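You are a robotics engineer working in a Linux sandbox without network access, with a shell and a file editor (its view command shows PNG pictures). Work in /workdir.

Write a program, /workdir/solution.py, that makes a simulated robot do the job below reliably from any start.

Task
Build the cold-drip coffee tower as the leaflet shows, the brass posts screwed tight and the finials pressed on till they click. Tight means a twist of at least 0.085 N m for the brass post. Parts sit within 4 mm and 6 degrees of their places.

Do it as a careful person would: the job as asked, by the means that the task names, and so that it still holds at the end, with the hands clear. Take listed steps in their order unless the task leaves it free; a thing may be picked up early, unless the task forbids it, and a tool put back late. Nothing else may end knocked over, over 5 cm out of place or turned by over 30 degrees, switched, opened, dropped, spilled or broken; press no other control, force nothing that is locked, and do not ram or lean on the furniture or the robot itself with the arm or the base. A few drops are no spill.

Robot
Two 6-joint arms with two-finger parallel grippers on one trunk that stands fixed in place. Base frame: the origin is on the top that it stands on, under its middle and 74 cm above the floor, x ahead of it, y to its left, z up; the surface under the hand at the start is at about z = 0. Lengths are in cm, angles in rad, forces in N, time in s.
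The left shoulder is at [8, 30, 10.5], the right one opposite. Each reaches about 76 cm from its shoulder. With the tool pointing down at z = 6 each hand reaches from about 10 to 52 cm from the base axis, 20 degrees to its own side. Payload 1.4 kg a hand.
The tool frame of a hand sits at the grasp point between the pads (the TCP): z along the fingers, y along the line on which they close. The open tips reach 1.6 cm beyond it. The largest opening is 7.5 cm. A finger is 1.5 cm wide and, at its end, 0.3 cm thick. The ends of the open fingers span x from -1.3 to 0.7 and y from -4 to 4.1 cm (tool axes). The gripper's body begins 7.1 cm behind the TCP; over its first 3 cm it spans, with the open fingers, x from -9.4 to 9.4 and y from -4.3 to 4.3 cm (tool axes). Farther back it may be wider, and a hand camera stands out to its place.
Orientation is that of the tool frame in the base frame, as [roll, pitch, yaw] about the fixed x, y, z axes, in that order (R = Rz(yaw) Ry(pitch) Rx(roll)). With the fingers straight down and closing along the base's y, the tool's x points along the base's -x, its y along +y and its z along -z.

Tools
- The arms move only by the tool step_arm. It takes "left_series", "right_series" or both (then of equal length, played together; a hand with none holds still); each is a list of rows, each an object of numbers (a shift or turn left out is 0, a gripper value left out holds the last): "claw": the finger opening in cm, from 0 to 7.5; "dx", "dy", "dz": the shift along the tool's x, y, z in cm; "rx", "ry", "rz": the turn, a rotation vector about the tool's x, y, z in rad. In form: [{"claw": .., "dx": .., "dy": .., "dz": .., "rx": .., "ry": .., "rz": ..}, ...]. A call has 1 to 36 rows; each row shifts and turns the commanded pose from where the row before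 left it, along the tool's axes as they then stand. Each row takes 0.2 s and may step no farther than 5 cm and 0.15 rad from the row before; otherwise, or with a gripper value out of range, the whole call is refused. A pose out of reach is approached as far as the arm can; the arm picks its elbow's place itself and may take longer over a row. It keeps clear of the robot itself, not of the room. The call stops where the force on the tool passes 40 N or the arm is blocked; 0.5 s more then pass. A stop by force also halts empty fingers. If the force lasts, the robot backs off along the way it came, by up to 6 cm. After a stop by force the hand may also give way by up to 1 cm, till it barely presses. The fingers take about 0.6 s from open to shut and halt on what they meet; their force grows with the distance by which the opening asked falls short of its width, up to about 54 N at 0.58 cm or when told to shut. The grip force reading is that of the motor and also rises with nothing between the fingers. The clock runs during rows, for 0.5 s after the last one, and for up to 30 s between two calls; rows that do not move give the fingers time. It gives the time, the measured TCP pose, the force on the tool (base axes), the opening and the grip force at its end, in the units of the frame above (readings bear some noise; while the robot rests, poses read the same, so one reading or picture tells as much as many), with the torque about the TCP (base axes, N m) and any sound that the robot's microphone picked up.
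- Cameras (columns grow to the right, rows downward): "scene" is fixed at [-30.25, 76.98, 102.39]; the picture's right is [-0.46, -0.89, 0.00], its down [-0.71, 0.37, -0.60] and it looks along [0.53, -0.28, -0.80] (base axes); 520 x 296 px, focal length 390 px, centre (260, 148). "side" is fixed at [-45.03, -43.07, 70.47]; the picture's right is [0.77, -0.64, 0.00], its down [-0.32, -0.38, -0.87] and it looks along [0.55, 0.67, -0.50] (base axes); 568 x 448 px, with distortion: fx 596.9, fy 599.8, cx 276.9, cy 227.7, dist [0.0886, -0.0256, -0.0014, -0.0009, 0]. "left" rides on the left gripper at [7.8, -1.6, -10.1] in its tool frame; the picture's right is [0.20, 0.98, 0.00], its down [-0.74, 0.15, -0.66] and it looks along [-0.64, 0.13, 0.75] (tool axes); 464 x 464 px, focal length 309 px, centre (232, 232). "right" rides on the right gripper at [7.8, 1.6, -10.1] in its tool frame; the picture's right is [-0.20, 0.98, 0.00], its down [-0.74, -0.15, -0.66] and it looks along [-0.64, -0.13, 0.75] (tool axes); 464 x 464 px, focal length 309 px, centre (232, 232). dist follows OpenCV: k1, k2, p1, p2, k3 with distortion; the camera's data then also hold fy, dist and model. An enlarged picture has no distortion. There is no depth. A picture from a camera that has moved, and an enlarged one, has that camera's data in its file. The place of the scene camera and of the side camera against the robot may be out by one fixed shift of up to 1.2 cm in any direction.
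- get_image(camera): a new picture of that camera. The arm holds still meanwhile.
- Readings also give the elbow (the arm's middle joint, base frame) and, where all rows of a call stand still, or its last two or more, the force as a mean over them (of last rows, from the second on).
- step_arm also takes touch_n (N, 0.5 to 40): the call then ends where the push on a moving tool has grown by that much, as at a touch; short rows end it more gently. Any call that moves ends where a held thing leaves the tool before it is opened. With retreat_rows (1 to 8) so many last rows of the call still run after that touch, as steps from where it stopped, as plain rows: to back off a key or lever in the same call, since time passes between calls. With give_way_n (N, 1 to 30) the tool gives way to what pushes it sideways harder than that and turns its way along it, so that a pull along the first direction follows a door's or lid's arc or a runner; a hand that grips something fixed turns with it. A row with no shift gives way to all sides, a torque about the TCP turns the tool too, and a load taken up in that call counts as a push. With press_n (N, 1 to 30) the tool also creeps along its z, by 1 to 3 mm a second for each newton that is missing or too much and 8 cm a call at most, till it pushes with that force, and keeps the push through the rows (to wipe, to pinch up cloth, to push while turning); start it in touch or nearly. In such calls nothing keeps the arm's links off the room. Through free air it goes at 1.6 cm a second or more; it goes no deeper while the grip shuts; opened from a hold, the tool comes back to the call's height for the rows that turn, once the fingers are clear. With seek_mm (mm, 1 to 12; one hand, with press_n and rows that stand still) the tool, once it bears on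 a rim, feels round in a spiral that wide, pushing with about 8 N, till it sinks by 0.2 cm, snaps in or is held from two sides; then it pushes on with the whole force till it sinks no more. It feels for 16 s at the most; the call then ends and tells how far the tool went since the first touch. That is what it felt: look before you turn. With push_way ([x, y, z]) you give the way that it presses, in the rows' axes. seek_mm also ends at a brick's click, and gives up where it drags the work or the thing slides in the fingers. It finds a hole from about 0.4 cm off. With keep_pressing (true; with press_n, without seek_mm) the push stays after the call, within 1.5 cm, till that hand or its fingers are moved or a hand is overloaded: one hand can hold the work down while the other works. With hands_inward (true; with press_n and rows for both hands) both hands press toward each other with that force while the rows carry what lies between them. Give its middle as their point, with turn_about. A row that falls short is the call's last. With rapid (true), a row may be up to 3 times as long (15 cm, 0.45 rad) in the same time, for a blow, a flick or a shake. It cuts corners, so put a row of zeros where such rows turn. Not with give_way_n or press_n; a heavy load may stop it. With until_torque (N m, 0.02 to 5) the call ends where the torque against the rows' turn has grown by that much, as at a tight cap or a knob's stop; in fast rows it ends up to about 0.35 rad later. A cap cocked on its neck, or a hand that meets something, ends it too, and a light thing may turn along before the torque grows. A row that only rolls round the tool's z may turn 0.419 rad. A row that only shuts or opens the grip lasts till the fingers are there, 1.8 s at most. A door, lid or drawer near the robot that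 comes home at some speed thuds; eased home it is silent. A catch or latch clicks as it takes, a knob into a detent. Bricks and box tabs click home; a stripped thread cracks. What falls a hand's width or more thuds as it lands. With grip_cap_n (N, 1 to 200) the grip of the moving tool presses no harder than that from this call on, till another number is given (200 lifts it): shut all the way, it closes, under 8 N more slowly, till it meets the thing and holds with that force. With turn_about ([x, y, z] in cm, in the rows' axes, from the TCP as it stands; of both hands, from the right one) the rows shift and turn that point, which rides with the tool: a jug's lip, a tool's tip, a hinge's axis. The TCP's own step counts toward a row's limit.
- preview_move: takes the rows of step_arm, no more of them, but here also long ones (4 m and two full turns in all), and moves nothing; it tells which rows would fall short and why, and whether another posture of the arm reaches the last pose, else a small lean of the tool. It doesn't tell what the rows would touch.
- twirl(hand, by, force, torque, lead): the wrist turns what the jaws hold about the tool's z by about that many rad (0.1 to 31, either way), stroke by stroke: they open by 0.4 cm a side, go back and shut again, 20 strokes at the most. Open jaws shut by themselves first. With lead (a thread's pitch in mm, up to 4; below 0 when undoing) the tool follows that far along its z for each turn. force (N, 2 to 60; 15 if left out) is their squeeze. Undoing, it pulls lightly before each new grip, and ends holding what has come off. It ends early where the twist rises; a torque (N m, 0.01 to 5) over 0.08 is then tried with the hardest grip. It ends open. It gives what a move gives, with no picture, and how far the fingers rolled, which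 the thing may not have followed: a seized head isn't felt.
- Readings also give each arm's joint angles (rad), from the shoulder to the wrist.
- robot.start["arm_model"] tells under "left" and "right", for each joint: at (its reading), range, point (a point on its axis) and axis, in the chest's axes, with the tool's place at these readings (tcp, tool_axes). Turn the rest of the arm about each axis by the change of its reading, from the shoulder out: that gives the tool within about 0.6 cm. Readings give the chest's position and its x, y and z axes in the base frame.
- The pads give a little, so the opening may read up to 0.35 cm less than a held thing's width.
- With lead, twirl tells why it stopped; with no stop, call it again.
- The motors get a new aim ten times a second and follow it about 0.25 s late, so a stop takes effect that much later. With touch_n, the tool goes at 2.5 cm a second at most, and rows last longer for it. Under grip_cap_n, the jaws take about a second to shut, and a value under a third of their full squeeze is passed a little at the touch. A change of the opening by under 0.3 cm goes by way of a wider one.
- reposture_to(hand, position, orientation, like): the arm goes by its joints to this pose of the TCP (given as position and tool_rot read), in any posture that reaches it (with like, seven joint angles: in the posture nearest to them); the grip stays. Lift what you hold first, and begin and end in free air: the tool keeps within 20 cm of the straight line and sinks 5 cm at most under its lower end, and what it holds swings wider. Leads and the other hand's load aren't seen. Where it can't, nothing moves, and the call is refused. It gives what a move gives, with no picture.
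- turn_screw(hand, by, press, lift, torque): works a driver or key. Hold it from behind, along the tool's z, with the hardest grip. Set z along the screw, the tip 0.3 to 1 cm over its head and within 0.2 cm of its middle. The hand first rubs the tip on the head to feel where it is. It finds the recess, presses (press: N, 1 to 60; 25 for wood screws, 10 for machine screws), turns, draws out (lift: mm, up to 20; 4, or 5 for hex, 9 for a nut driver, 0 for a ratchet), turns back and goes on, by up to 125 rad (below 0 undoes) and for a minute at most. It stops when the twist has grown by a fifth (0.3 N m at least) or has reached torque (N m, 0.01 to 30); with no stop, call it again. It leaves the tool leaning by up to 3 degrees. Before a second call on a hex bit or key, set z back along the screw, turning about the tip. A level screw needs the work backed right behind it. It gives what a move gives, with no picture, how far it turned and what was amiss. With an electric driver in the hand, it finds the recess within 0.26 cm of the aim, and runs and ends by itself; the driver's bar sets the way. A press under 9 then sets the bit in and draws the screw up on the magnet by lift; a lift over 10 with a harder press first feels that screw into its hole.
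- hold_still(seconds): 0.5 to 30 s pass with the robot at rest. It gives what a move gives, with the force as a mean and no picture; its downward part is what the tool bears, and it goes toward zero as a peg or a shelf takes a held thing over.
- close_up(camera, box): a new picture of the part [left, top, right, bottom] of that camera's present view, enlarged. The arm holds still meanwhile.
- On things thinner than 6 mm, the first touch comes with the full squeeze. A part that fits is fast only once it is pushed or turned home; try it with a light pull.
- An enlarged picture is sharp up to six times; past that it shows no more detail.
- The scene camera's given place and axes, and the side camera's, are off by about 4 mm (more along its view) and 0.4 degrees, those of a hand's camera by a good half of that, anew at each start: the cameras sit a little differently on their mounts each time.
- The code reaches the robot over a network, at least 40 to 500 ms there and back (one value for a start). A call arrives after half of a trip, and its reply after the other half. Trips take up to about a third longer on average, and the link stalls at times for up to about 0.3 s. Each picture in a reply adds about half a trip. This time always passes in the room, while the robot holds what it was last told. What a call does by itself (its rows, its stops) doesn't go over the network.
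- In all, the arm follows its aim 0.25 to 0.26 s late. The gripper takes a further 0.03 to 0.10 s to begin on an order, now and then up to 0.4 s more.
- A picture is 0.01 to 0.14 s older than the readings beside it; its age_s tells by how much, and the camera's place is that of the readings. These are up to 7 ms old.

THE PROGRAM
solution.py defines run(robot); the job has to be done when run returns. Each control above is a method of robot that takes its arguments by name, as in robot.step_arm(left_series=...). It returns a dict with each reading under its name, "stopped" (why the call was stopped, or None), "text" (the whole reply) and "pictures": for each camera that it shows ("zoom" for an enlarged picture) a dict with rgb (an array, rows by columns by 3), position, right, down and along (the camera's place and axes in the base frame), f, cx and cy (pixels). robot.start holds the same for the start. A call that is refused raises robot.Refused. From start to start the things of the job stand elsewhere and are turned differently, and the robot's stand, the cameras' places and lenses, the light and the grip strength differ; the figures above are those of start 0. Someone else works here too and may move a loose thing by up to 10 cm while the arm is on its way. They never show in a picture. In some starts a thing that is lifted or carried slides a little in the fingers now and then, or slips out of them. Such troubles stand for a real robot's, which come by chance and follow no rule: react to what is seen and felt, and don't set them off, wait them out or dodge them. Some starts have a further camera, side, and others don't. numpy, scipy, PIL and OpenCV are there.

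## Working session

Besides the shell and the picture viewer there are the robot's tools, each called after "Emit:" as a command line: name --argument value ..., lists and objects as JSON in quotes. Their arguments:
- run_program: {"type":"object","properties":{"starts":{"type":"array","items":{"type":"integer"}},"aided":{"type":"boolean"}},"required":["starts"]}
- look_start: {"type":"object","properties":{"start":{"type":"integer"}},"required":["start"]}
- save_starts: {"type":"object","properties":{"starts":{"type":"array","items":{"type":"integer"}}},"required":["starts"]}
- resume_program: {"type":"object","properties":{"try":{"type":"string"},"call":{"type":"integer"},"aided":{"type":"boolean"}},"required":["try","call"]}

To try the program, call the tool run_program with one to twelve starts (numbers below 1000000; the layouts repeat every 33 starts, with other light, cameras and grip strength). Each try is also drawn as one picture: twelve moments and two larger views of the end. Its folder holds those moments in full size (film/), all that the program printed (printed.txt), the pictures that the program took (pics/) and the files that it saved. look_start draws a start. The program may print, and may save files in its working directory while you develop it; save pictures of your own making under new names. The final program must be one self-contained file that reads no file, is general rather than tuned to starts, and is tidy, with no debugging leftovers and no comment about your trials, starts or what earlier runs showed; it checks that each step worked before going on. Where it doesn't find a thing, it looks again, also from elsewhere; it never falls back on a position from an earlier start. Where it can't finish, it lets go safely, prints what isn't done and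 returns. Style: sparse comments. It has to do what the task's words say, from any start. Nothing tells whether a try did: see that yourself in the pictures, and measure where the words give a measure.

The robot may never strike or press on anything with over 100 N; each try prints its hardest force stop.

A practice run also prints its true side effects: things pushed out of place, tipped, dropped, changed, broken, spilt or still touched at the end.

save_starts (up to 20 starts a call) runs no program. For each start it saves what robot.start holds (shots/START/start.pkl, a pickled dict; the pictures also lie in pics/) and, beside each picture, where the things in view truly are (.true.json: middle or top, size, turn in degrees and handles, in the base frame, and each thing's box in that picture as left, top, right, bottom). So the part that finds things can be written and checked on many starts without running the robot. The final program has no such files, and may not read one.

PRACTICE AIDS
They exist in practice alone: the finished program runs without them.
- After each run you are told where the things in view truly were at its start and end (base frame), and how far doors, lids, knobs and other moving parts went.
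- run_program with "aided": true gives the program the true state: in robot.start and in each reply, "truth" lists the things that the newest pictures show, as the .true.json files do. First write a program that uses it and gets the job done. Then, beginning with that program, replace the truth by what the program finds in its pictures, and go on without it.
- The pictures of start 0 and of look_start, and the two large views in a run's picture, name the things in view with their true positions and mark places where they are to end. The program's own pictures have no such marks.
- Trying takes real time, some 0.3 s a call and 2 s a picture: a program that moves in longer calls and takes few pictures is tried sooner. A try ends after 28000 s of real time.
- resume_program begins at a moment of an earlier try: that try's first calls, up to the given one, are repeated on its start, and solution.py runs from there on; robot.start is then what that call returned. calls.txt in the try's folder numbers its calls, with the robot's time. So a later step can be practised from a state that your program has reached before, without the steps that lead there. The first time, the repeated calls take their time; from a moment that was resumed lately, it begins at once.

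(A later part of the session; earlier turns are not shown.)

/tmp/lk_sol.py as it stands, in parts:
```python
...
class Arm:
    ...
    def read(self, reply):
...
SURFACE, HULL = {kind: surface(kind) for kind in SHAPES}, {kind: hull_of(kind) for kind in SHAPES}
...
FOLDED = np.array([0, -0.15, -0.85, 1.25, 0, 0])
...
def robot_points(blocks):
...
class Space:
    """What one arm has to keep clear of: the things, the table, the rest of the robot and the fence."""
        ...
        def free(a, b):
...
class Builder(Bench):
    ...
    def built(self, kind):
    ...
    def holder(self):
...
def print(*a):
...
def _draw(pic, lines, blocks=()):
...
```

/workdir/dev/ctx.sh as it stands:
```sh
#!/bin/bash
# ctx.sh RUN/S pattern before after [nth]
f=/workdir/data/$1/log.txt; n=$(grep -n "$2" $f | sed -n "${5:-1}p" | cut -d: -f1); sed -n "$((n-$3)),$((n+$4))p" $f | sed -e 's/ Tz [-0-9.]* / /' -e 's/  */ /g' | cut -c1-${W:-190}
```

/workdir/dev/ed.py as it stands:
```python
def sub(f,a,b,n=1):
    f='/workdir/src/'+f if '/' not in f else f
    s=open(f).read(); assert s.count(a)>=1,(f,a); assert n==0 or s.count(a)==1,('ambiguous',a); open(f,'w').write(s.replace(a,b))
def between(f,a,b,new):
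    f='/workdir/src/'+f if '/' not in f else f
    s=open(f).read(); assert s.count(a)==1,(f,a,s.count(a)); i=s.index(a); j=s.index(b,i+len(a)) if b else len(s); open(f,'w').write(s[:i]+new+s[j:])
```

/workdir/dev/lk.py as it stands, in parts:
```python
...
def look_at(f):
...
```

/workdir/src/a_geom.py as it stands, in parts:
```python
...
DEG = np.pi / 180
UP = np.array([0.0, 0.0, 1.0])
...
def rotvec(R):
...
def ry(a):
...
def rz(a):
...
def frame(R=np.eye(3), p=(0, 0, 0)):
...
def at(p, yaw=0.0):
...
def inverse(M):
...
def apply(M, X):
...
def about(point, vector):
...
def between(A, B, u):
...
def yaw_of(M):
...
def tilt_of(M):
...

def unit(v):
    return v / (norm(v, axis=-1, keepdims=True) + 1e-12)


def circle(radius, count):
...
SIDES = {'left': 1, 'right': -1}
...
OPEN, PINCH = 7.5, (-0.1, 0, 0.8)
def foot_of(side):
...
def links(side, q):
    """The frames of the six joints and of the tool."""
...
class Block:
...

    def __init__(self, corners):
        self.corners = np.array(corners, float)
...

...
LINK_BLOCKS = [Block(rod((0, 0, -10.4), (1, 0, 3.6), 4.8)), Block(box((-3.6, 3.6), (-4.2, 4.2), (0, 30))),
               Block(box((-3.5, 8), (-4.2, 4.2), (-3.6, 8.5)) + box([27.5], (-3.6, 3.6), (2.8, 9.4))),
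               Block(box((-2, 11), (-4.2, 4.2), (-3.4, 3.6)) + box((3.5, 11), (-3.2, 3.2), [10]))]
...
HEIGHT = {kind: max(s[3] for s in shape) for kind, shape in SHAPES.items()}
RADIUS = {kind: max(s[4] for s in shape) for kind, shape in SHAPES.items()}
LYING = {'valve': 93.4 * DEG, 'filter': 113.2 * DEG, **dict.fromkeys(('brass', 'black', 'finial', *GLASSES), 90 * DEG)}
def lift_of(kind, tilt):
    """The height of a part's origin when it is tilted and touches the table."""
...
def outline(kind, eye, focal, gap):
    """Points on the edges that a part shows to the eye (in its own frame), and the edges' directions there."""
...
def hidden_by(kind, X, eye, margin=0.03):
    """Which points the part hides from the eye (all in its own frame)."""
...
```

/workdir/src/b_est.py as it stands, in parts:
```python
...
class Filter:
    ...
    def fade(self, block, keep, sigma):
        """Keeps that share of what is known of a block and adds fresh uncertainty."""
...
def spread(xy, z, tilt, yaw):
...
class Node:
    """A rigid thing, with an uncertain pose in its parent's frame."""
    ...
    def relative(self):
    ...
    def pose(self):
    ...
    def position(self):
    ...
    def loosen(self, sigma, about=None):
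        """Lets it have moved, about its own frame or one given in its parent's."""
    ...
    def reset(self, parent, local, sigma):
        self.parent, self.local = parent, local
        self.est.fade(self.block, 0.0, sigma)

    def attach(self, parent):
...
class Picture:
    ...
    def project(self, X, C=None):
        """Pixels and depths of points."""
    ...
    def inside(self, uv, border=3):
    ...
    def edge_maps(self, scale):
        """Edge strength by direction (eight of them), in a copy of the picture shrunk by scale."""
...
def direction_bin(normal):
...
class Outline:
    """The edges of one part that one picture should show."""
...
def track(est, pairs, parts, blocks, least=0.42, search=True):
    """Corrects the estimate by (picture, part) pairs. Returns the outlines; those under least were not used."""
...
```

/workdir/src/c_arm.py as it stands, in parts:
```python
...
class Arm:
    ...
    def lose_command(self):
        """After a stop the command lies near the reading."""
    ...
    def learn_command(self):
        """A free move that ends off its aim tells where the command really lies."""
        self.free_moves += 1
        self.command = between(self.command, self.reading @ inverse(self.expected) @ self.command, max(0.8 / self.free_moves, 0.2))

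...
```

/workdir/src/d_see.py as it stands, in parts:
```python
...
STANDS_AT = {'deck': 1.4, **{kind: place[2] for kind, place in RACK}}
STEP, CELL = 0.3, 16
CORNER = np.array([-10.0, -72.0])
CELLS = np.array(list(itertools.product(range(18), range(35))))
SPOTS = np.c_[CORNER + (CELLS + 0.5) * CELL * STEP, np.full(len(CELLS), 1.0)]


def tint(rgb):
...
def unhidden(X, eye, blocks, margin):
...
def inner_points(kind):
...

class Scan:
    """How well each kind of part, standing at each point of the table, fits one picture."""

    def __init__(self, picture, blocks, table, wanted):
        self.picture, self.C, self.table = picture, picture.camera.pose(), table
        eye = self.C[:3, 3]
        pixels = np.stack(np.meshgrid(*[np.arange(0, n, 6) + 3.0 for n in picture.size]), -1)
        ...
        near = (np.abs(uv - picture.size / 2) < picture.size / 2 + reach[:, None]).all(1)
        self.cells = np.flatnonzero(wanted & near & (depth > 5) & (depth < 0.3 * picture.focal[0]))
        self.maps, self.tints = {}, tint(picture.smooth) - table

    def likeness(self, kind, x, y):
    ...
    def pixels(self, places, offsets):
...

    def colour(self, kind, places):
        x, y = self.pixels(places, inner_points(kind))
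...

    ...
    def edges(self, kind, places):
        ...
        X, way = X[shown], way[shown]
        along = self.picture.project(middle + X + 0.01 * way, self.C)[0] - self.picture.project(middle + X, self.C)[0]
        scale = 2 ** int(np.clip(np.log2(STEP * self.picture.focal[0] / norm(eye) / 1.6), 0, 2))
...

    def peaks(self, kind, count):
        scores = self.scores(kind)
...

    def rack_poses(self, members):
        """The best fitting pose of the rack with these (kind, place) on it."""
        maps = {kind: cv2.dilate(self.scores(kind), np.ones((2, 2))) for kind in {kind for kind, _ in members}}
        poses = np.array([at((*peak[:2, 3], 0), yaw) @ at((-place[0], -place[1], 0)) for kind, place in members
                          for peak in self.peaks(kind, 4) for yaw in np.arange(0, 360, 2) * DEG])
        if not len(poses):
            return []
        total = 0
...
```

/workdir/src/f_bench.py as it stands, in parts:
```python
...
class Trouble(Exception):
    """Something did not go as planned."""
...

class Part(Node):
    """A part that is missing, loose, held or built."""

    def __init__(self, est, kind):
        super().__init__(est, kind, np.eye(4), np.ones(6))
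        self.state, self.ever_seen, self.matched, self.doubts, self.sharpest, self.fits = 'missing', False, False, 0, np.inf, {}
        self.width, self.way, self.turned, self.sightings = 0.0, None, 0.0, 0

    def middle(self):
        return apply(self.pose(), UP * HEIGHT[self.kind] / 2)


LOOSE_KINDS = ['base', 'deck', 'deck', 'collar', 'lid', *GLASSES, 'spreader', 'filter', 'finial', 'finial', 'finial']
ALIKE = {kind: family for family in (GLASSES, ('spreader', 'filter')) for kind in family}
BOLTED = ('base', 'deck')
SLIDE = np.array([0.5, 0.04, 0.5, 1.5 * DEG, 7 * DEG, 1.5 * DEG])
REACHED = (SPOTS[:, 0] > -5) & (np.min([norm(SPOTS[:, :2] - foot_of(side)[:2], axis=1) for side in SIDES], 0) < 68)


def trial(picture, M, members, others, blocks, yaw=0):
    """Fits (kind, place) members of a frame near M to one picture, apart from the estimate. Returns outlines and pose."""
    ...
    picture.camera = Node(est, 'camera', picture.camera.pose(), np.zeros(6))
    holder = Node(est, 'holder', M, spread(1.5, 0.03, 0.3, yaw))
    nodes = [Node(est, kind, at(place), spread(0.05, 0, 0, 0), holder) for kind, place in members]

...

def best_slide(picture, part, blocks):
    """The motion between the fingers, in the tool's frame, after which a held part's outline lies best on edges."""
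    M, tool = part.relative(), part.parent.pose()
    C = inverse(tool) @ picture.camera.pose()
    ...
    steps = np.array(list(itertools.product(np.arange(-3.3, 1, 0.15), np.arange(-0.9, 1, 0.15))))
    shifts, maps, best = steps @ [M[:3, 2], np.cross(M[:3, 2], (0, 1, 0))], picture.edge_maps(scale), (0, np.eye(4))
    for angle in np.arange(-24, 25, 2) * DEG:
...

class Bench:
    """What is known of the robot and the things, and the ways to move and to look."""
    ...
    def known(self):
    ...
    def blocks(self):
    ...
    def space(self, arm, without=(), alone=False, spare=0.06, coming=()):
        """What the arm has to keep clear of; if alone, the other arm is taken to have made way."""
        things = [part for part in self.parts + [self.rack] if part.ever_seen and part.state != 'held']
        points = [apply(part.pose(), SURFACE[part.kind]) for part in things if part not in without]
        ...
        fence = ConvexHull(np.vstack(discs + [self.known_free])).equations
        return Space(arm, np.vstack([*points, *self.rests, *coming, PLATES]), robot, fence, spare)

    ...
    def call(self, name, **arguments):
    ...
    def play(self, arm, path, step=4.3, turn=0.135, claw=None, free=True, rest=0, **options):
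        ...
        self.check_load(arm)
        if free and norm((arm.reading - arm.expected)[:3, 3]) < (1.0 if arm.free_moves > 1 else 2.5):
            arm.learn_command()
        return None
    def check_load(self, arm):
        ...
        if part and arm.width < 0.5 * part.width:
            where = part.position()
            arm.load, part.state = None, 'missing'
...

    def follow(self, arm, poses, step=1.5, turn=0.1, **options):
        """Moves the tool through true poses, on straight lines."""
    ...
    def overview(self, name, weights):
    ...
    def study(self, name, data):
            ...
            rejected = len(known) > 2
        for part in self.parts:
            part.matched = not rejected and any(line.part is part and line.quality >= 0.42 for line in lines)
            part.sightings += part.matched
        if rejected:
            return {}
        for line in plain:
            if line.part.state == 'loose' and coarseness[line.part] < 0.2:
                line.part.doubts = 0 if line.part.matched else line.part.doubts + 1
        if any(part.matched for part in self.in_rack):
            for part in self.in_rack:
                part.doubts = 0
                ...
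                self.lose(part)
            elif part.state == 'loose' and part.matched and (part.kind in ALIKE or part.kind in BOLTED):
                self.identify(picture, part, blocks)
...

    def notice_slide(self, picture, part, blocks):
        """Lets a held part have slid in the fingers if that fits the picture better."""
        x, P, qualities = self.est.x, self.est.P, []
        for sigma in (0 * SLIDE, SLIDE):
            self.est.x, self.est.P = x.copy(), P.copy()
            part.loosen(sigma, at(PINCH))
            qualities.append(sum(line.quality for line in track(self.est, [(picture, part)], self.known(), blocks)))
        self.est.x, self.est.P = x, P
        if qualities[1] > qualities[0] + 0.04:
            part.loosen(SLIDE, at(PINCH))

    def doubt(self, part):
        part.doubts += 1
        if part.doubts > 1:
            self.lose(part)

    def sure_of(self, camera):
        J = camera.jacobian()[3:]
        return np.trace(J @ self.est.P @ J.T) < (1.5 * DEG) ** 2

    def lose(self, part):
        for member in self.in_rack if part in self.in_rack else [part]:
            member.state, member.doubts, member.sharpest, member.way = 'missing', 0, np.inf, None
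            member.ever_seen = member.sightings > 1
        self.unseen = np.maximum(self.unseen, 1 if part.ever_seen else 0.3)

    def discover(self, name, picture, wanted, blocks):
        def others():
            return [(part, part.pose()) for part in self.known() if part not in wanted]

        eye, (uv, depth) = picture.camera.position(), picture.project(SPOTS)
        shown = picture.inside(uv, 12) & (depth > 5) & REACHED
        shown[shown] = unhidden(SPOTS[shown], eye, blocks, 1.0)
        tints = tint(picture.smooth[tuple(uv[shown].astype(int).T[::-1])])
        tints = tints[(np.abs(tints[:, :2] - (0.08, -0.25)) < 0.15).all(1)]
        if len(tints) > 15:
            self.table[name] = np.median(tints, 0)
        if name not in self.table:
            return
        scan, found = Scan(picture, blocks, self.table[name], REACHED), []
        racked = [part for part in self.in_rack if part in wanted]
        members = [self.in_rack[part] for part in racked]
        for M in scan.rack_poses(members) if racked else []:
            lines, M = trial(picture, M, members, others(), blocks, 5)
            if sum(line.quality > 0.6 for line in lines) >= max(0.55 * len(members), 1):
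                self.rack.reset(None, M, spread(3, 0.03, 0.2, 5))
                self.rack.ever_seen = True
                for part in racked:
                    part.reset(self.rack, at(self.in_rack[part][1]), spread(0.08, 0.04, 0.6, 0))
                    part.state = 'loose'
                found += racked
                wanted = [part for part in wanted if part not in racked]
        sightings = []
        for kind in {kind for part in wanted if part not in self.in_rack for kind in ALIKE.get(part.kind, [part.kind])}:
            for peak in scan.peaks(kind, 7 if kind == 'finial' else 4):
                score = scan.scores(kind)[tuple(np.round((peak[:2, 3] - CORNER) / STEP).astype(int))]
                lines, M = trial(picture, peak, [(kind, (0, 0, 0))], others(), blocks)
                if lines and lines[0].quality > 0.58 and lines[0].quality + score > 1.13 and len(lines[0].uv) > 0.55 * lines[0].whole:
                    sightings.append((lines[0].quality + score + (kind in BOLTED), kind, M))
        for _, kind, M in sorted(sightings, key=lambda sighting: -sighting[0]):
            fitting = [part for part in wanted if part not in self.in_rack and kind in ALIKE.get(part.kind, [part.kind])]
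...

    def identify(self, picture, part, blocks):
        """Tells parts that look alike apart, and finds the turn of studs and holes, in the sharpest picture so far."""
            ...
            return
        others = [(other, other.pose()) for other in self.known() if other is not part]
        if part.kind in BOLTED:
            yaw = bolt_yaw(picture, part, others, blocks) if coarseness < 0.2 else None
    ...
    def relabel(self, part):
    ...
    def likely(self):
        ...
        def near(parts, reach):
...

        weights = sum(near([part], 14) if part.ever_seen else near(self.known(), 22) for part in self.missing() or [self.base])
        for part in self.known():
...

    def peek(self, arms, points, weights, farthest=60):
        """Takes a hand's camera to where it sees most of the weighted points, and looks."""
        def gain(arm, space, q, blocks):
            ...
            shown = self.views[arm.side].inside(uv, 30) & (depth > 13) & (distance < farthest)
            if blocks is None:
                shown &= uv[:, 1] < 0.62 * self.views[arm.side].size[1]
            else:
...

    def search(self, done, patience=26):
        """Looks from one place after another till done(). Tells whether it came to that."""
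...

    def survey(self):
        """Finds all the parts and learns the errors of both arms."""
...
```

```bash
cd /workdir && W=200 dev/ctx.sh 023/19 "out of reach" 22 22; echo; W=200 dev/ctx.sh 023/15 "out of reach" 12 3
```

```text
 502 t1086 step r n7 [21.69, -23.28, 5.73] F [-0.9, 1.5, 0.7] w 4.16 0.0 
 503 look right f309 cpu0.2 baseB:0.85/67 finiaL:0.87/36 finiaL:0.87/100 brassB:0.71/10 brassB:0.78/10 brassB:0.82/65 valveL:0.55/26 
 504 t1088 step r n5 [21.78, -23.06, 3.11] F [-0.4, -1.0, 1.2] w 4.16 0.1 
 505 t1090 step r n1 claw 0.0 {'grip_cap_n': 200} [21.76, -23.1, 3.07] F [1.3, -0.2, 0.8] w 1.66 60.0 
 506 t1093 step r n7 [21.78, -23.19, 12.21] F [-1.7, 1.2, -2.4] w 1.66 60.9 
 > set_down St(r finial h48 lean34 cost1.7 at [33.79 -8.23 22.47])
 507 t1096 step r n13 [32.92, -7.42, 28.99] F [-1.9, -1.7, -3.5] w 1.66 59.9 
 508 look right f309 cpu0.2 deckB:0.86/56 finiaH:0.86/68 finiaB:0.82/68 blackB:0.90/13 blackB:0.81/19 
 held est-true [ 0.31 -0. 0.04] tilt est 0.1 true 0 true [33.5, -8.1, 26.8]
 509 t1098 step r n1 [32.88, -7.8, 28.11] F [1.6, 1.4, 2.5] w 1.66 60.1 
 510 t1100 step r n4 [33.02, -7.74, 27.38] F [1.0, 1.4, 2.2] w 1.66 60.1 
 511 look right f776 cpu0.2 deckB:0.79/19 finiaH:0.80/68 blackB:0.81/17 
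 held est-true [ 0.27 -0.06 0.01] tilt est 0.5 true 0 true [33.5, -8.2, 25.2]
 < line_up None off [-0.02 -0.03 1.64] h 1.64 tilt 0.5 cpu0.2
 512 t1102 step r n4 [33.0, -7.71, 27.0] F [1.4, 2.5, 2.7] w 1.66 59.5 
 513 t1104 step r n4 [32.87, -7.64, 26.67] F [3.3, 1.5, 3.6] w 1.66 60.1 
 514 t1106 step r n4 [32.8, -7.56, 26.19] F [2.5, 2.2, 3.0] w 1.66 60.2 
 515 t1108 step r n4 [33.02, -7.7, 25.9] F [1.6, 1.0, 2.7] w 1.66 60.0 
 516 t1109 step r n2 [33.13, -7.57, 25.86] F [1.4, 0.5, 4.4] w 1.66 60.1 
 < lower True off [0.17 0.13 0.12] h 0.15 tilt 0.9 cpu0.0
 > press_home right
 517 t1111 step r n5 [33.01, -7.76, 25.57] F [-2.6, -1.7, 7.8] w 1.66 59.3 heard: snap
 518 t1113 step r n1 claw 3.2 [33.03, -7.66, 25.77] F [0.1, -0.3, -0.2] w 3.16 0.1 right hand out of reach, approached as far as the arm can: row 1 (row 1: the arm can't take that pose from this postu
 519 t1115 step r n4 [32.92, -8.06, 29.24] F [-2.2, -1.1, -3.1] w 3.16 0.0 
 > confirm right Part(finial [33.79 -8.24 22.47] tilt 0.5) Place(finial [33.78 -8.24 22.47])
 520 look right f309 cpu0.2 deckB:0.84/51 finiaB:0.82/100 finiaB:0.84/68 
 < confirm None miss [ 0. -0.05 0. ] tilt 1.6 cpu0.2
STEP 15 finial call 520 t 1115.1 cpu 71
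 > carry Place(finial [ 50.23 -22.19 -0.02]) Place(finial [ 33.87 -17.8 22.47])
 > plan Place(finial [ 50.23 -22.19 -0.02]) Place(finial [ 33.87 -17.8 22.47])
 < plan [St(r finial h24 lean28 cost3.0 at [ 50.23 -22.19 -0.02]) .. St(r finial h24 lean28 cost1.8 at [ 33.87 -17.8 22.47])] cpu0.8
 > take St(r finial h24 lean28 cost3.0 at [ 50.23 -22.19 -0.02])
 521 t1123 step r n25 claw 4.2 [50.27, -21.13, 12.3] F [5.4, 0.2, 1.3] w 4.17 0.0 
 522 look right f309 cpu0.1 finiaL:0.71/87 
 523 t1126 step r n8 [50.55, -20.57, 6.17] F [0.1, -0.9, 2.2] w 4.17 0.1 
 524 look right f309 cpu0.1 baseB:0.79/5 finiaL:0.85/100 
 525 t1129 step r n6 [50.8, -20.81, 3.47] F [0.1, -1.2, 2.1] w 4.17 0.1 
 526 t1131 step r n1 claw 0.0 {'grip_cap_n': 200} [50.85, -20.96, 3.39] F [-1.2, 0.3, 1.4] w 0.0 46.4 
 527 t1132 step r n1 claw 4.2 [50.84, -20.89, 3.4] F [-2.2, -0.3, 1.0] w 4.23 0.2 
 528 t1135 step r n7 [51.67, -20.16, 12.67] F [0.5, 0.8, -3.0] w 4.23 0.0 
## the fingers missed the finial; trying again
 > carry Place(finial [ 50.22 -22.18 -0.01]) Place(finial [ 33.86 -17.81 22.47])
 > plan Place(finial [ 50.22 -22.18 -0.01]) Place(finial [ 33.86 -17.81 22.47])
 < plan [St(r finial h24 lean28 cost3.2 at [ 50.22 -22.18 -0.01]) .. St(r finial h24 lean28 cost1.9 at [ 33.86 -17.81 22.47])] cpu0.9
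 > take St(r finial h24 lean28 cost3.2 at [ 50.22 -22.18 -0.01])

 322 look left f309 cpu0.2 deckL:0.89/70 deckB:0.91/23 narroB:0.85/78 finiaL:0.78/55 brassB:0.78/16 
 < confirm None miss [-0.05 -0.06 -0.07] tilt 0.2 cpu0.2
STEP 7 filter call 322 t 664.1 cpu 45
 > carry Place(filter [-0.1 15.38 0. ]) Place(filter [37.64 14.54 12.88])
 > plan Place(filter [-0.1 15.38 0. ]) Place(filter [37.64 14.54 12.88])
 < plan [St(l filter h-84 lean28 cost0.2 at [-0.1 15.38 0. ]) .. St(l filter h-15 lean28 cost2.5 at [37.64 14.54 12.88])] cpu0.9
 > take St(l filter h-84 lean28 cost0.2 at [-0.1 15.38 0. ])
 323 t668 step l n1 claw 3.5 [37.71, 15.16, 20.98] F [-3.2, 1.1, -3.1] w 3.66 0.1 
 324 t673 step l n21 claw 3.5 [2.48, 16.9, 13.26] F [-0.6, 0.1, 0.5] w 3.53 0.0 
 325 look left f309 cpu0.2 lidL:0.80/80 wideL:0.72/56 filteL:0.73/62 
 326 t675 step l n8 [2.23, 16.58, 6.8] F [-1.1, 0.3, 2.2] w 3.53 0.0 
 327 look left f309 cpu0.3 lidL:0.81/31 wideL:0.78/42 filteL:0.73/100 
 328 t677 step l n5 [2.23, 16.58, 6.79] F [-0.5, 0.3, 2.2] w 3.53 0.0 left hand out of reach, approached as far as the arm can: row 2 (row 2: the arm would meet the robot's body; short by 1.1 cm and 0
 329 t679 step l n6 [2.41, 16.45, 13.62] F [1.2, 0.9, -2.1] w 3.53 0.1 
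## the left arm was stopped: out of reach; trying again
 > carry Place(filter [-0.1 15.27 0.04]) Place(filter [37.62 14.54 12.87])
```

```bash
cd /workdir && W=170 dev/ctx.sh 023/22 " 100 look" 8 34; echo; W=170 dev/ctx.sh 023/24 " 149 look" 6 10; grep -h "< confirm\|> confirm" data/02[23]/*/log.txt | python3 -c "
import sys,re,collections,numpy as np
d=collections.defaultdict(list);k=None
for l in sys.stdin:
    if '> confirm' in l: k=re.search(r'Place\((\w+) \[(.*?)\]',l);k=(k[1],round(float(k[2].split()[2])*2)/2 if k[1] in('brass','deck') else 0)
    else:
        m=re.search(r'miss \[(.*?)\] tilt ([\d.]+)',l);d[k].append([*map(float,m[1].split()),float(m[2])])
for k,v in d.items():
    v=np.array(v);print(k,len(v),'z %.2f+-%.2f'%(v[:,2].mean(),v[:,2].std()),'xy max %.2f'%np.hypot(v[:,0],v[:,1]).max(),'tilt mean %.1f max %.1f'%(v[:,3].mean(),v[:,3].max()))
"
```

```text
 > take St(l brass h-10 lean22 cost0.3 at [24.92 37.31 0.81])
 94 t234 step l n12 claw 4.1 [24.43, 37.5, 17.42] F [1.4, -0.2, 1.4] w 4.11 0.1 
 95 look left f309 cpu0.2 baseB:0.92/61 deckL:0.91/87 deckL:0.92/72 brassL:0.92/81 brassL:0.86/90 brassB:0.89/100 blackL:0.64/20 blackL:0.84/42 valveL:0.77/75 
 96 t237 step l n8 [24.69, 37.6, 8.93] F [0.5, 0.6, 1.8] w 4.11 0.1 
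 97 t238 step l n1 claw 0.0 {'grip_cap_n': 200} [24.69, 37.59, 8.9] F [-2.0, -2.5, 0.6] w 1.59 52.8 
 98 t240 step l n7 [24.62, 37.5, 17.19] F [-1.7, -1.2, -3.6] w 1.62 52.5 
 > set_down St(l brass h-36 lean22 cost0.4 at [33.73 12.24 2.69])
 99 t243 step l n9 [33.23, 11.98, 17.36] F [-3.0, 1.9, -3.5] w 1.62 53.3 
 100 look left f309 cpu0.3 baseB:0.94/36 lidL:0.83/58 narroL:0.63/10 wideL:0.75/100 filteL:0.81/12 finiaL:0.86/100 brassH:0.57/75 brassB:0.90/100 
 held est-true [ 0.24 -0.08 2.41] tilt est 2.7 true 4 true [33.2, 12.4, 12.8]
 101 t246 step l n5 [32.93, 12.04, 13.21] F [2.2, -1.4, 1.5] w 1.62 52.6 
 102 t247 step l n5 [34.08, 11.3, 12.65] F [-0.2, -0.4, 12.8] w 1.61 53.0 
 103 look left f772 cpu0.2 baseB:0.74/23 wideL:0.69/9 finiaL:0.79/100 brassH:0.43/32 
 held est-true [ 0.23 -0.11 2.08] tilt est 3.1 true 16 true [33.8, 11.8, 8.3]
 104 t250 step l n4 [34.42, 11.16, 12.65] F [-3.0, -0.2, 4.2] w 1.61 52.8 
 105 look left f772 cpu0.2 baseB:0.71/24 wideL:0.71/7 finiaL:0.80/100 brassH:0.44/33 
 held est-true [ 0.36 -0.14 2.05] tilt est 2.0 true 17 true [33.9, 11.8, 8.3]
 106 t252 step l n4 [34.45, 11.19, 12.6] F [-0.9, -0.3, 8.9] w 1.61 53.1 
 107 look left f772 cpu0.2 baseB:0.74/24 wideL:0.70/8 finiaL:0.81/100 brassH:0.44/33 
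 held est-true [ 0.39 -0.16 2.03] tilt est 2.0 true 17 true [33.9, 11.8, 8.3]
 108 t254 step l n4 [34.49, 11.11, 12.55] F [-1.3, 0.0, 9.7] w 1.61 53.1 
 109 look left f772 cpu0.4 baseB:0.75/24 wideL:0.69/8 finiaL:0.82/100 brassH:0.44/33 
 held est-true [ 0.35 -0.21 2.02] tilt est 1.9 true 18 true [34.0, 11.8, 8.3]
 < line_up None off [ 0.76 -0.78 1.77] h 1.90 tilt 1.9 cpu1.3
 110 t257 step l n6 [34.68, 11.07, 12.47] F [-1.2, -0.2, 9.8] w 1.61 53.2 
 < lower off [ 0.99 -0.88 1.6 ] h 1.74 tilt 2.5 cpu0.0
 111 t260 step l n14 [34.52, 11.33, 12.56] F [2.8, -2.7, 5.7] w 1.61 52.9 
 < twist None off [ 0.78 -0.54 1.66] h 1.72 tilt 1.7 cpu0.0
 112 t262 step l n5 [34.49, 11.35, 12.5] F [1.5, -2.7, 8.5] w 1.61 52.8 
 < lower off [ 0.74 -0.49 1.58] h 1.69 tilt 1.7 cpu0.0
 113 t264 step l n4 [34.51, 11.35, 12.45] F [-1.3, 0.7, 8.3] w 1.61 53.0 
 114 look left f772 cpu0.4 baseB:0.71/25 wideL:0.73/6 finiaL:0.82/100 brassH:0.40/33 
 held est-true [ 0.55 -0.35 2. ] tilt est 1.6 true 21 true [33.8, 12.2, 8.2]
 115 look left f309 cpu0.3 baseB:0.88/36 lidL:0.78/24 narroL:0.63/37 wideL:0.75/93 finiaL:0.92/100 brassH:0.51/93 brassB:0.86/100 
 held est-true [ 0.07 -0.03 0.82] tilt est 0.7 true 21 true [33.8, 12.2, 8.2]
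 116 t267 step l n4 [33.99, 11.87, 12.8] F [-0.5, -0.8, -2.7] w 1.61 52.5 
 117 look left f772 cpu0.3 baseB:0.78/25 wideL:0.79/2 finiaL:0.84/98 brassH:0.62/41 
 held est-true [ 0.44 -0.24 -0.12] tilt est 8.3 true 22 true [33.2, 12.8, 8.4]
 118 t269 step l n5 [33.25, 12.39, 14.0] F [2.2, -1.4, 0.9] w 1.61 53.1 
 119 look left f772 cpu0.4 baseB:0.83/22 wideL:0.77/13 finiaL:0.83/100 brassH:0.59/41 
 held est-true [ 0.41 -0.33 -0.1 ] tilt est 1.8 true 16 true [32.9, 13.1, 9.5]
 120 t272 step l n4 [33.29, 12.04, 14.31] F [0.6, 1.3, -1.5] w 1.61 53.5 
 121 look left f772 cpu0.4 baseB:0.83/20 wideL:0.77/15 finiaL:0.85/100 brassH:0.56/41 

 144 look left f309 cpu0.3 deckL:0.92/100 deckL:0.87/78 brassL:0.81/93 blackL:0.86/60 valveL:0.85/100 
 145 t350 step l n8 [28.33, 45.13, 9.51] F [-0.1, -0.5, 1.5] w 4.12 0.1 
 146 t351 step l n1 claw 0.0 {'grip_cap_n': 200} [28.43, 45.1, 9.48] F [1.6, 1.3, 2.4] w 1.61 57.1 
 147 t353 step l n7 [28.33, 45.01, 17.67] F [-2.5, -1.0, -4.1] w 1.56 57.0 
 > set_down St(l brass h-17 lean23 cost0.3 at [33.68 21.84 2.7 ])
 148 t356 step l n11 [33.1, 21.64, 18.21] F [2.1, -0.2, 0.9] w 1.56 57.0 
 149 look left f309 cpu0.5 baseB:0.92/46 deckL:0.92/56 beakeL:0.74/45 narroL:0.74/100 finiaL:0.88/100 brassB:0.90/69 brassB:0.88/100 brassH:0.52/74 
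 held est-true [-0.53 9.78 7.24] tilt est 2.4 true 0 true [33.8, 12.2, 8.3]
 150 t359 step l n5 [32.88, 21.62, 13.87] F [2.4, 0.2, 0.9] w 1.56 57.0 
 151 t360 step l n5 [34.33, 21.06, 13.13] F [0.1, 0.9, 9.2] w 1.56 57.5 
 152 look left f772 cpu0.3 baseB:0.84/36 brassB:0.84/28 brassH:0.62/34 
 held est-true [-7.82 4.5 2.09] tilt est 14.3 true 0 true [42.0, 17.0, 8.3]
 153 t362 step l n6 [33.92, 21.47, 13.32] F [0.8, -2.5, 6.3] w 1.56 56.8 
 154 look left f772 cpu0.3 baseB:0.84/23 narroL:0.74/20 brassB:0.89/42 brassH:0.48/32 
 held est-true [-8. 4.64 2.76] tilt est 8.5 true 0 true [42.0, 17.0, 8.3]
 155 t364 step l n5 [34.04, 21.46, 13.18] F [0.0, -1.7, 5.0] w 1.56 56.7 
 156 look left f772 cpu0.4 baseB:0.89/14 narroL:0.59/28 brassB:0.88/48 brassH:0.39/38 
('brass', 2.5) 126 z -0.02+-0.11 xy max 0.22 tilt mean 0.5 max 1.5
('beaker', 0) 21 z 0.03+-0.03 xy max 0.13 tilt mean 0.3 max 1.0
('collar', 0) 20 z -0.18+-0.05 xy max 0.15 tilt mean 1.4 max 1.8
('deck', 11.5) 20 z 0.10+-0.01 xy max 0.11 tilt mean 0.3 max 0.5
('narrow', 0) 20 z -0.06+-0.02 xy max 0.12 tilt mean 0.2 max 0.6
('filter', 0) 18 z -0.04+-0.05 xy max 0.17 tilt mean 1.1 max 1.8
('brass', 3.0) 7 z -0.21+-0.06 xy max 0.16 tilt mean 1.2 max 1.8
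('spreader', 0) 16 z -0.08+-0.02 xy max 0.13 tilt mean 1.2 max 1.8
('black', 0) 47 z -0.19+-0.06 xy max 0.28 tilt mean 0.7 max 1.4
('deck', 21.5) 14 z 0.10+-0.02 xy max 0.17 tilt mean 0.2 max 0.4
('finial', 0) 20 z 0.06+-0.03 xy max 0.14 tilt mean 1.1 max 2.7
('wide', 0) 6 z 0.13+-0.01 xy max 0.05 tilt mean 0.2 max 0.3
('valve', 0) 6 z -0.03+-0.03 xy max 0.09 tilt mean 0.7 max 1.1
('lid', 0) 6 z -0.09+-0.01 xy max 0.09 tilt mean 0.5 max 1.1
```

```bash
cd /workdir && export OMP_NUM_THREADS=1 && cat > /tmp/t1.py <<'E'
exec(open('/workdir/dev/lk.py').read())
ims=[]
for f in ('data/023/22/looks/0100.pkl','data/023/24/looks/0149.pkl'):
    b,name,data=look_at(f);part=b.arms[name].load;pic=Picture(b.cameras[name],data);blocks=b.blocks()
    x,P,local=b.est.x,b.est.P,part.local;R0=part.relative()
    move=best_slide(pic,part,blocks);print(f,'move',(move@R0)[:3,3]-R0[:3,3],rotvec(move[:3,:3])/DEG)
    row=[]
    for mv,sg in ((np.eye(4),0),(move,0.4)):
        b.est.x,b.est.P,part.local=x.copy(),P.copy(),mv@local
        part.loosen(sg*SLIDE,at(PINCH));ls=track(b.est,[(pic,part)],b.known(),blocks)
        print(ls[0].quality,len(ls[0].uv)/ls[0].whole)
        row.append(_draw(pic,ls)[150:600,200:550])
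    ims+=row
cv2.imwrite('/tmp/a.png',np.hstack(ims))
E
python /tmp/t1.py
```

```text
data/023/22/looks/0100.pkl move [-1.88  0.    1.49] [  0. -22.   0.]
0.5713094118200169 0.7440476190476191
0.5479290603195609 0.9504132231404959
data/023/24/looks/0149.pkl move [0.59 0.   2.  ] [ 0. -4.  0.]
0.5228233466013635 0.7425149700598802
0.7663731269024129 0.9044117647058824
```

View /tmp/a.png

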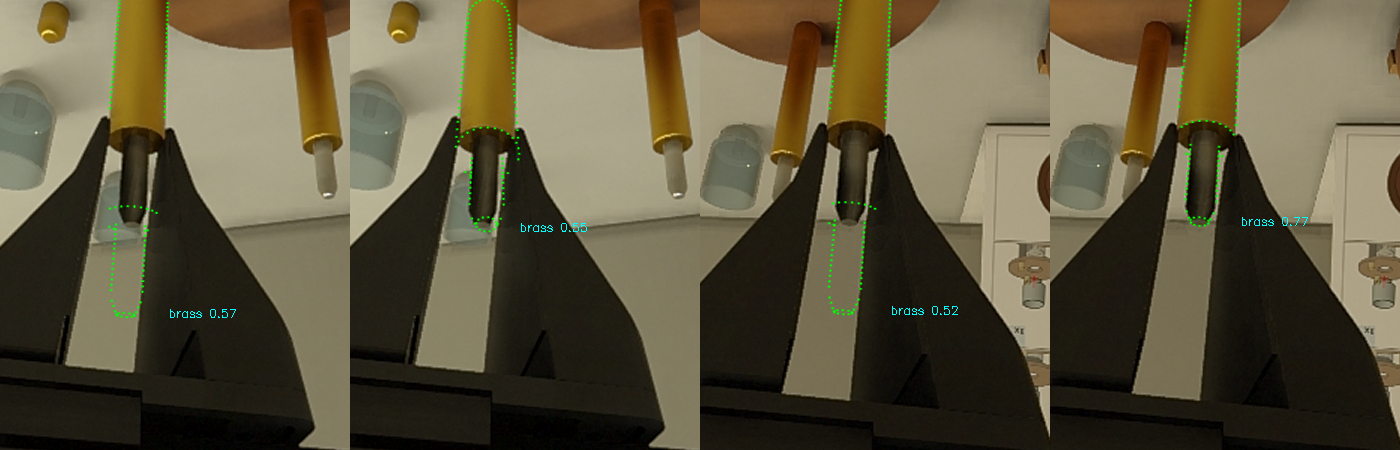

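```bash
cd /workdir && cp -r src src_bak_024 && cat > /tmp/e1.py <<'E'
exec(open('/workdir/dev/ed.py').read())
# ---- estimate
sub('b_est.py','''        self.parent, self.local = parent, local
        self.est.fade(self.block, 0.0, sigma)
''','''        """Starts afresh from a pose, with an uncertainty along the parent's axes."""
        self.parent, self.local = parent, local
        self.est.fade(self.block, 0.0, np.zeros(6))
        self.loosen(sigma, at(local[:3, 3]))
''')
sub('a_geom.py','''def unit(v):''','''def lies(M):
    return tilt_of(M) > 60 * DEG


def unit(v):''')
sub('c_arm.py','''        self.free_moves += 1
''','''        self.free_moves = 1 if norm((self.reading - self.expected)[:3, 3]) > 1 else self.free_moves + 1
''')
# ---- scan
between('d_see.py','class Scan:','    def __init__','''def standing(z):
    return [at(UP * z)]


def lying(kind):
    """The poses in which a part may lie with its middle over the origin."""
    M = frame(ry(LYING[kind]), (-np.sin(LYING[kind]) * HEIGHT[kind] / 2, 0, lift_of(kind, LYING[kind])))
    return [frame(rz(yaw)) @ M for yaw in np.arange(0, 360, 6 if HEIGHT[kind] > 8 else 15) * DEG]


def peaks(scores, poses, count):
    """The best scores that stand out from their neighbours, each with its pose."""
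    best = scores.max(0)
    index = np.argwhere((best > 0.25) & (best == cv2.dilate(best, np.ones((9, 9)))))
    index = index[np.argsort(-best[tuple(index.T)])[:count]]
    return [(best[i, j], at((*(CORNER + (i * STEP, j * STEP)), 0)) @ poses[np.argmax(scores[:, i, j])]) for i, j in index]


class Scan:
    """How well a part, at each point of the table, fits one picture."""

''')
sub('d_see.py','def __init__(self, picture, blocks, table, wanted):','def __init__(self, picture, blocks, table):')
sub('d_see.py','''        self.picture, self.C, self.table = picture, picture.camera.pose(), table
''','''        self.picture, self.C = picture, picture.camera.pose()
''')
sub('d_see.py','''        self.cells = np.flatnonzero(wanted & near & (depth > 5) & (depth < 0.3 * picture.focal[0]))
        self.maps, self.tints = {}, tint(picture.smooth) - table
''','''        self.shown, self.tints = near & (depth > 5) & (depth < 0.3 * picture.focal[0]), tint(picture.smooth) - table
''')
between('d_see.py','    def colour(self, kind, places):','        along = self.picture','''    def colour(self, kind, places, offsets):
        x, y = self.pixels(places, offsets)
        seen = self.clear[y, x]
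        return (self.likeness(kind, x, y) * seen).sum(1) / np.maximum(seen.sum(1), 0.6 * seen.shape[1])

    def scores(self, kind, poses, cells=REACHED):
        scores = np.zeros((len(poses), *(CELLS.max(0) + 1) * CELL), np.float32)
        grid, inner = np.array(list(itertools.product(range(CELL), repeat=2))), [apply(M, inner_points(kind)) for M in poses]
        for cell in CELLS[cells & self.shown]:
            index = cell * CELL + grid
            places = np.c_[CORNER + index * STEP, np.zeros(len(index))]
            if len(poses) > 1 and self.colour(kind, places, apply(poses[0], [UP * HEIGHT[kind] / 2])).max() < 0.15:
                continue
            for layer, M, offsets in zip(scores, poses, inner):
                colour = self.colour(kind, places, offsets)
                likely = colour > 0.2
                if likely.any():
                    layer[tuple(index[likely].T)] = self.edges(kind, places[likely], M) * np.sqrt(colour[likely])
        return scores

    def edges(self, kind, places, M):
        middle = places.mean(0)
        eye = apply(inverse(M), self.C[:3, 3] - middle)
        X, way = outline(kind, eye, norm(eye), 0.12 * max(RADIUS[kind], 2) + 0.1)
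        shown = ~hidden_by(kind, X, eye) & (norm(X[:, :2], axis=1) > 6 if RADIUS[kind] > 6 else True)
        X, way = apply(M, X[shown]), way[shown] @ M[:3, :3].T
''')
between('d_see.py','    def peaks(self, kind, count):','        if not len(poses)','''    def rack_poses(self, members):
        """The best fitting pose of the rack with these (kind, place) on it."""
        scores = {kind: self.scores(kind, standing(STANDS_AT[kind])) for kind in {kind for kind, _ in members}}
        maps = {kind: cv2.dilate(layers[0], np.ones((2, 2))) for kind, layers in scores.items()}
        poses = np.array([peak @ at((0, 0, 0), yaw) @ at((-place[0], -place[1], 0)) for kind, place in members
                          for _, peak in peaks(scores[kind], standing(0), 4) for yaw in np.arange(0, 360, 2) * DEG])
''')
sub('d_see.py','''np.full(len(CELLS), 1.0)]
''','''np.full(len(CELLS), 1.0)]
REACHED = (SPOTS[:, 0] > -5) & (np.min([norm(SPOTS[:, :2] - foot_of(side)[:2], axis=1) for side in SIDES], 0) < 68)
''')
# ---- bench
between('f_bench.py','REACHED = ','def trial','\n\n')
between('f_bench.py','class Part(Node):','    def middle','''class Part(Node):
    """A part that is missing, loose, held or built."""

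    def __init__(self, est, kind):
        super().__init__(est, kind, np.eye(4), np.ones(6))
        self.state, self.matched, self.doubts, self.sharpest, self.fits = 'missing', False, 0, np.inf, {}
        self.ray = None  # the one direction from which it has been seen so far
        self.trusted = None  # where it last was for sure
        self.handled, self.width, self.way, self.turned = False, 0.0, None, 0.0

    def lost(self):
        return self.state == 'missing' and self.trusted is not None

    def fallen(self):
        return self.state == 'loose' and lies(self.pose())

''')
sub('f_bench.py','''def trial(picture, M, members, others, blocks, yaw=0):''','''def trial(picture, M, members, others, blocks, sigma=spread(1.5, 0.03, 0.3, 0)):''')
sub('f_bench.py','''    holder = Node(est, 'holder', M, spread(1.5, 0.03, 0.3, yaw))
''','''    holder = Node(est, 'holder', M, sigma)
    holder.reset(None, M, sigma)
''')
between('f_bench.py','def best_slide(','    M, tool = ','''def slides(picture, part, blocks):
    """Motions between the fingers, in the tool's frame, after which a held part's outline lies well on edges."""
''')
between('f_bench.py','    shifts, maps, best = steps @','class Bench','''    shifts, maps, found = steps @ [M[:3, 2], np.cross(M[:3, 2], (0, 1, 0))], picture.edge_maps(scale), []
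    for angle in np.arange(-24, 25, 2) * DEG:
        turn = about(PINCH, (0, angle, 0))
        here, ahead = (picture.project(apply(turn @ M, points), C)[0] for points in (X, X + 0.01 * way))
        uv = picture.project(apply(turn @ M, X) + shifts[:, None], C)[0]
        x, y = np.moveaxis(np.clip(uv / scale, 0, np.array(maps.shape[:0:-1]) - 1).astype(int), -1, 0)
        seen = ((uv > 0) & (uv < picture.size)).all(-1)
        strength = maps[direction_bin((ahead - here)[:, ::-1] * [-1, 1]), y, x] * seen
        scores = strength.sum(1) / np.maximum(seen.sum(1), 0.6 * len(X) + 1) - 0.01 * norm(steps, axis=1)
        found.append((scores.max(), at(shifts[np.argmax(scores)]) @ turn))
    return [max(found[k:k + 5], key=lambda pair: pair[0])[1] for k in range(0, len(found), 5)]


''')
between('f_bench.py','        things = [part for part in self.parts + [self.rack]','        return Space(','''        things = [part for part in self.parts + [self.rack] if part.state in ('loose', 'built') or part.lost()]
        points = [apply(part.pose(), SURFACE[part.kind]) for part in things if part not in without]
        other = self.other(arm)
        robot = robot_points(zip(LINK_BLOCKS[:3], links(other.side, FOLDED)) if alone else other.blocks())
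        fence = ConvexHull(self.known_free).equations
''')
sub('f_bench.py','''        if free and norm((arm.reading - arm.expected)[:3, 3]) < (1.0 if arm.free_moves > 1 else 2.5):
''','''        if free and norm(arm.force) < 12:
''')
between('f_bench.py','            where = part.position()','    def follow','''            arm.load, part.trusted = None, at(part.middle() * [1, 1, 0])
            self.lose(part)
            raise Trouble(f'the {part.kind} slipped out of the fingers')

    def claw(self, arm, opening, force=None):
        reply = self.call('step_arm', **{arm.side + '_series': [{'claw': float(opening)}]}, **({'grip_cap_n': force} if force else {}))
        if reply['stopped'] or 'out of reach' in reply['text']:
            arm.lose_command()

''')
between('f_bench.py','        for part in self.parts:\n            part.matched = not rejected','        for line in plain:','''        for part in self.parts:
            part.matched = not rejected and any(line.part is part and line.quality >= 0.42 for line in lines)
        if rejected:
            return {}
        for line in lines:
            if line.quality > 0.55 and line.part.ray is not None and norm(unit(line.ray) - line.part.ray) > 0.2:
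                self.trust(line.part)
            elif line.part.matched and line.part.ray is None:
                line.part.trusted = line.part.pose()
''')
sub('f_bench.py','''elif part.state == 'loose' and part.matched and (part.kind in ALIKE or part.kind in BOLTED):''','''elif part.state == 'loose' and part.matched and (part.kind in ALIKE or part.kind in BOLTED) and not part.fallen():''')
between('f_bench.py','    def notice_slide(','    def sure_of','''    def notice_slide(self, picture, part, blocks):
        """Lets a held part have slid in the fingers if that fits the picture better."""
        def suppose(move, share):
            self.est.x, self.est.P, part.local = x.copy(), P.copy(), move @ local
            part.loosen(share * SLIDE, at(PINCH))

        def fit(move, share):
            suppose(move, share)
            lines = track(self.est, [(picture, part)], self.known(), blocks)
            return sum(line.quality * min(len(line.uv) / (0.7 * expected + 1), 1) for line in lines)

        x, P, local, still = self.est.x, self.est.P, part.local, np.eye(4)
        expected = len(Outline(picture, part, [(other, other.pose()) for other in self.known()], blocks).uv)
        options = [(fit(still, 0) + 0.1, still, 0), (fit(still, 1), still, 1)]
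        suppose(still, 0)
        if options[0][0] < 0.85 and expected > 20:
            options += [(fit(move, 0.5) - 0.03, move, 0.5) for move in slides(picture, part, blocks)]
        suppose(*max(options, key=lambda option: option[0])[1:])

    def trust(self, part):
        """Takes a part to be where it seems, and the room round it to be free."""
        part.ray, part.trusted = None, part.pose()
        self.known_free += list(part.middle()[:2] + circle(max(RADIUS[part.kind], 4), 8))

    def doubt(self, part):
        if any(other.matched for other in self.in_rack):
            self.in_rack.pop(part, None)
        part.doubts += 1
        if part.doubts > 1:
            self.lose(part)

''')
between('f_bench.py','    def lose(self, part):','    def identify','''    def lose(self, part):
        for member in self.in_rack if part in self.in_rack else [part]:
            member.state, member.doubts, member.sharpest, member.way = 'missing', 0, np.inf, None
            if member.lost():
                member.reset(None, member.trusted, np.zeros(6))
        self.unseen = np.maximum(self.unseen, 1 if part.lost() and part.ray is None else 0.3)

    def discover(self, name, picture, wanted, blocks):
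        """Looks for these parts in a picture, and notes which spots of the table it shows."""
        eye, (uv, depth) = picture.camera.position(), picture.project(SPOTS)
        shown = picture.inside(uv, 12) & (depth > 5) & REACHED
        shown[shown] = unhidden(SPOTS[shown], eye, blocks, 1.0)
        tints = tint(picture.smooth[tuple(uv[shown].astype(int).T[::-1])])
        tints = tints[(np.abs(tints[:, :2] - (0.08, -0.25)) < 0.15).all(1)]
        if len(tints) > 15:
            self.table[name] = np.median(tints, 0)
        if name not in self.table:
            return
        scan, found = Scan(picture, blocks, self.table[name]), []
        for finder in (self.find_rack, self.find_standing, self.find_lying):
            found += finder(scan, [part for part in wanted if part not in found], blocks)
        for part in found:
            part.matched, part.doubts = True, 0
        if found:
            track(self.est, [(picture, part) for part in found], self.known(), blocks, search=False)
        self.unseen[shown] *= 0.6
        shown &= picture.inside(uv, 3 * picture.focal[0] / np.maximum(depth[:, None], 5))
        shown[shown] = unhidden(SPOTS[shown], eye, blocks, 2.5)
        for part, M in self.all_but([part for part in wanted if part not in found]):
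            shown[shown] = ~hidden_by(part.kind, apply(inverse(M), SPOTS[shown]), apply(inverse(M), eye), -1.0)
        self.unseen[shown] *= np.interp(norm(SPOTS[shown] - eye, axis=1) / picture.focal[0], (0.15, 0.3), (0.12, 1))

    def all_but(self, parts):
        return [(part, part.pose()) for part in self.known() if part not in parts]

    def find_rack(self, scan, wanted, blocks):
        racked = [part for part in self.in_rack if part in wanted]
        members = [self.in_rack[part] for part in racked]
        for M in scan.rack_poses(members) if racked else []:
            lines, M = trial(scan.picture, M, members, self.all_but(wanted), blocks, spread(1.5, 0.03, 0.3, 5))
            if sum(line.quality > 0.6 for line in lines) >= max(0.55 * len(members), 1):
                self.rack.reset(None, M, spread(3, 0.03, 0.2, 5))
                self.rack.state = 'loose'
                for part in racked:
                    part.reset(self.rack, at(self.in_rack[part][1]), spread(0.08, 0.04, 0.6, 0))
                    part.state = 'loose'
                    self.trust(part)
                return racked
        return []

    def find_standing(self, scan, wanted, blocks):
        guesses, singles = [], [part for part in wanted if part not in self.in_rack]
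        for kind in {kind for part in singles for kind in ALIKE.get(part.kind, [part.kind])}:
            handled = any(part.handled for part in singles if part.kind == kind)
            poses, sigma = standing(STANDS_AT.get(kind, 0) / (1 + handled)), spread(1.5, 0.6 if handled else 0.03, 0.3, 0)
            guesses += [(kind, sigma, *peak) for peak in peaks(scan.scores(kind, poses), poses, 7 if kind == 'finial' else 4)]
        return self.adopt(scan.picture, guesses, wanted, blocks)

    def find_lying(self, scan, wanted, blocks):
        guesses = []
        for part in wanted:
            if part.trusted is not None and part.kind in LYING and part not in self.in_rack and (part.lost() or part.fallen()):
                poses, cells = lying(part.kind), REACHED & (norm((SPOTS - part.middle())[:, :2], axis=1) < 32)
                guesses += [(part.kind, spread(1.5, 0.4, 3, 6), *peak) for peak in peaks(scan.scores(part.kind, poses, cells), poses, 5)]
        return self.adopt(scan.picture, guesses, wanted, blocks)

    def adopt(self, picture, guesses, wanted, blocks):
        """Gives the (kind, uncertainty, score, pose) guesses that hold up to wanted parts. Returns those parts."""
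        def fitted(kind, M, sigma):
            lines, M = trial(picture, M, [(kind, (0, 0, 0))], self.all_but(wanted), blocks, sigma)
            return sum(line.quality for line in lines if len(line.uv) > 0.55 * line.whole), M

        sightings, found = [], []
        for kind, sigma, score, peak in guesses:
            quality, M = fitted(kind, peak, sigma)
            if quality > (0.66 if lies(M) else 0.58) and quality + score > 1.13:
                sightings.append((quality + score + (kind in BOLTED), kind, M, sigma))
        for _, kind, M, sigma in sorted(sightings, key=lambda sighting: -sighting[0]):
            fitting = [part for part in wanted if part not in self.in_rack and kind in ALIKE.get(part.kind, [part.kind])]
            taken = any(norm((N - M)[:2, 3]) < RADIUS[kind] + RADIUS[part.kind] - 0.5
                        for part, N in self.all_but(wanted) if part.state == 'loose')
            if fitting and not taken and fitted(kind, M, sigma)[0]:
                part = min(fitting, key=lambda part: norm((part.pose() - M)[:2, 3]) if part.lost() or part.doubts else 12 + (part.kind != kind))
                if part.state == 'missing' or norm((part.pose() - M)[:2, 3]) < 15:
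                    part.reset(None, M @ at((0, 0, 0), yaw_of(part.pose())), sigma * [2, 2, 1, 1, 1, 1])
                    part.state, part.sharpest, part.fits, part.way = 'loose', np.inf, {kind: 1e-3}, None
                    part.ray = unit(part.middle() - picture.camera.position())
                    self.relabel(part)
                    found.append(part)
                    wanted = [other for other in wanted if other is not part]
        return found

''')
sub('f_bench.py','''        others = [(other, other.pose()) for other in self.known() if other is not part]
''','''        others = self.all_but([part])
''')
sub('f_bench.py','[(other, other.pose()) for other in self.known()], blocks).uv)','self.all_but([part]), blocks).uv)')
sub('f_bench.py','near([part], 14) if part.ever_seen else','near([part], 14) if part.lost() else')
sub('f_bench.py','''    def peek(self, arms, points, weights, farthest=60):
        """Takes a hand's camera to where it sees most of the weighted points, and looks."""''','''    def peek(self, arms, points, weights, farthest=60, ray=None):
        """Takes a hand's camera to where it sees most of the weighted points, though not along the ray, and looks."""''')
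sub('f_bench.py','''            if blocks is None:
                shown &= uv''','''            if ray is not None:
                shown &= norm(unit(points - C[:3, 3]) - ray, axis=1) > 0.3
            if blocks is None:
                shown &= uv''')
between('f_bench.py','    def search(self','    def survey','''    def free_arms(self):
        return [arm for arm in self.arms.values() if not arm.load]

    def verify(self, part):
        """Looks at a part that was seen only once from other directions, and drops it if it is not there."""
        for _ in range(2):
            if part.state == 'loose' and part.ray is not None:
                self.peek(self.free_arms(), apply(part.pose(), SURFACE[part.kind][::7]), None, 60, part.ray)
        if part.state == 'loose' and part.ray is not None:
            self.lose(part)

    def search(self, done, patience=26):
        """Looks from one place after another till done(). Tells whether it came to that."""
        fixed = [name for name in self.cameras if name not in SIDES]
        for attempt in range(patience + 1):
            for part in self.parts:
                self.verify(part)
            if done() or attempt == patience:
                return done()
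            if attempt % 6 == 4:
                self.overview(fixed[(attempt // 6 + 1) % len(fixed)], self.likely())
            else:
                self.peek(self.free_arms(), SPOTS, self.likely())

''')
E
python /tmp/e1.py && grep -n "ever_seen\|sightings" src/*.py
```

```text
src/f_bench.py:410:        sightings, found = [], []
src/f_bench.py:414:                sightings.append((quality + score + (kind in BOLTED), kind, M, sigma))
src/f_bench.py:415:        for _, kind, M, sigma in sorted(sightings, key=lambda sighting: -sighting[0]):
src/h_job.py:392:            self.search(lambda: not any(part.ever_seen and part.kind == seat.kind for part in self.missing()), 10)
```

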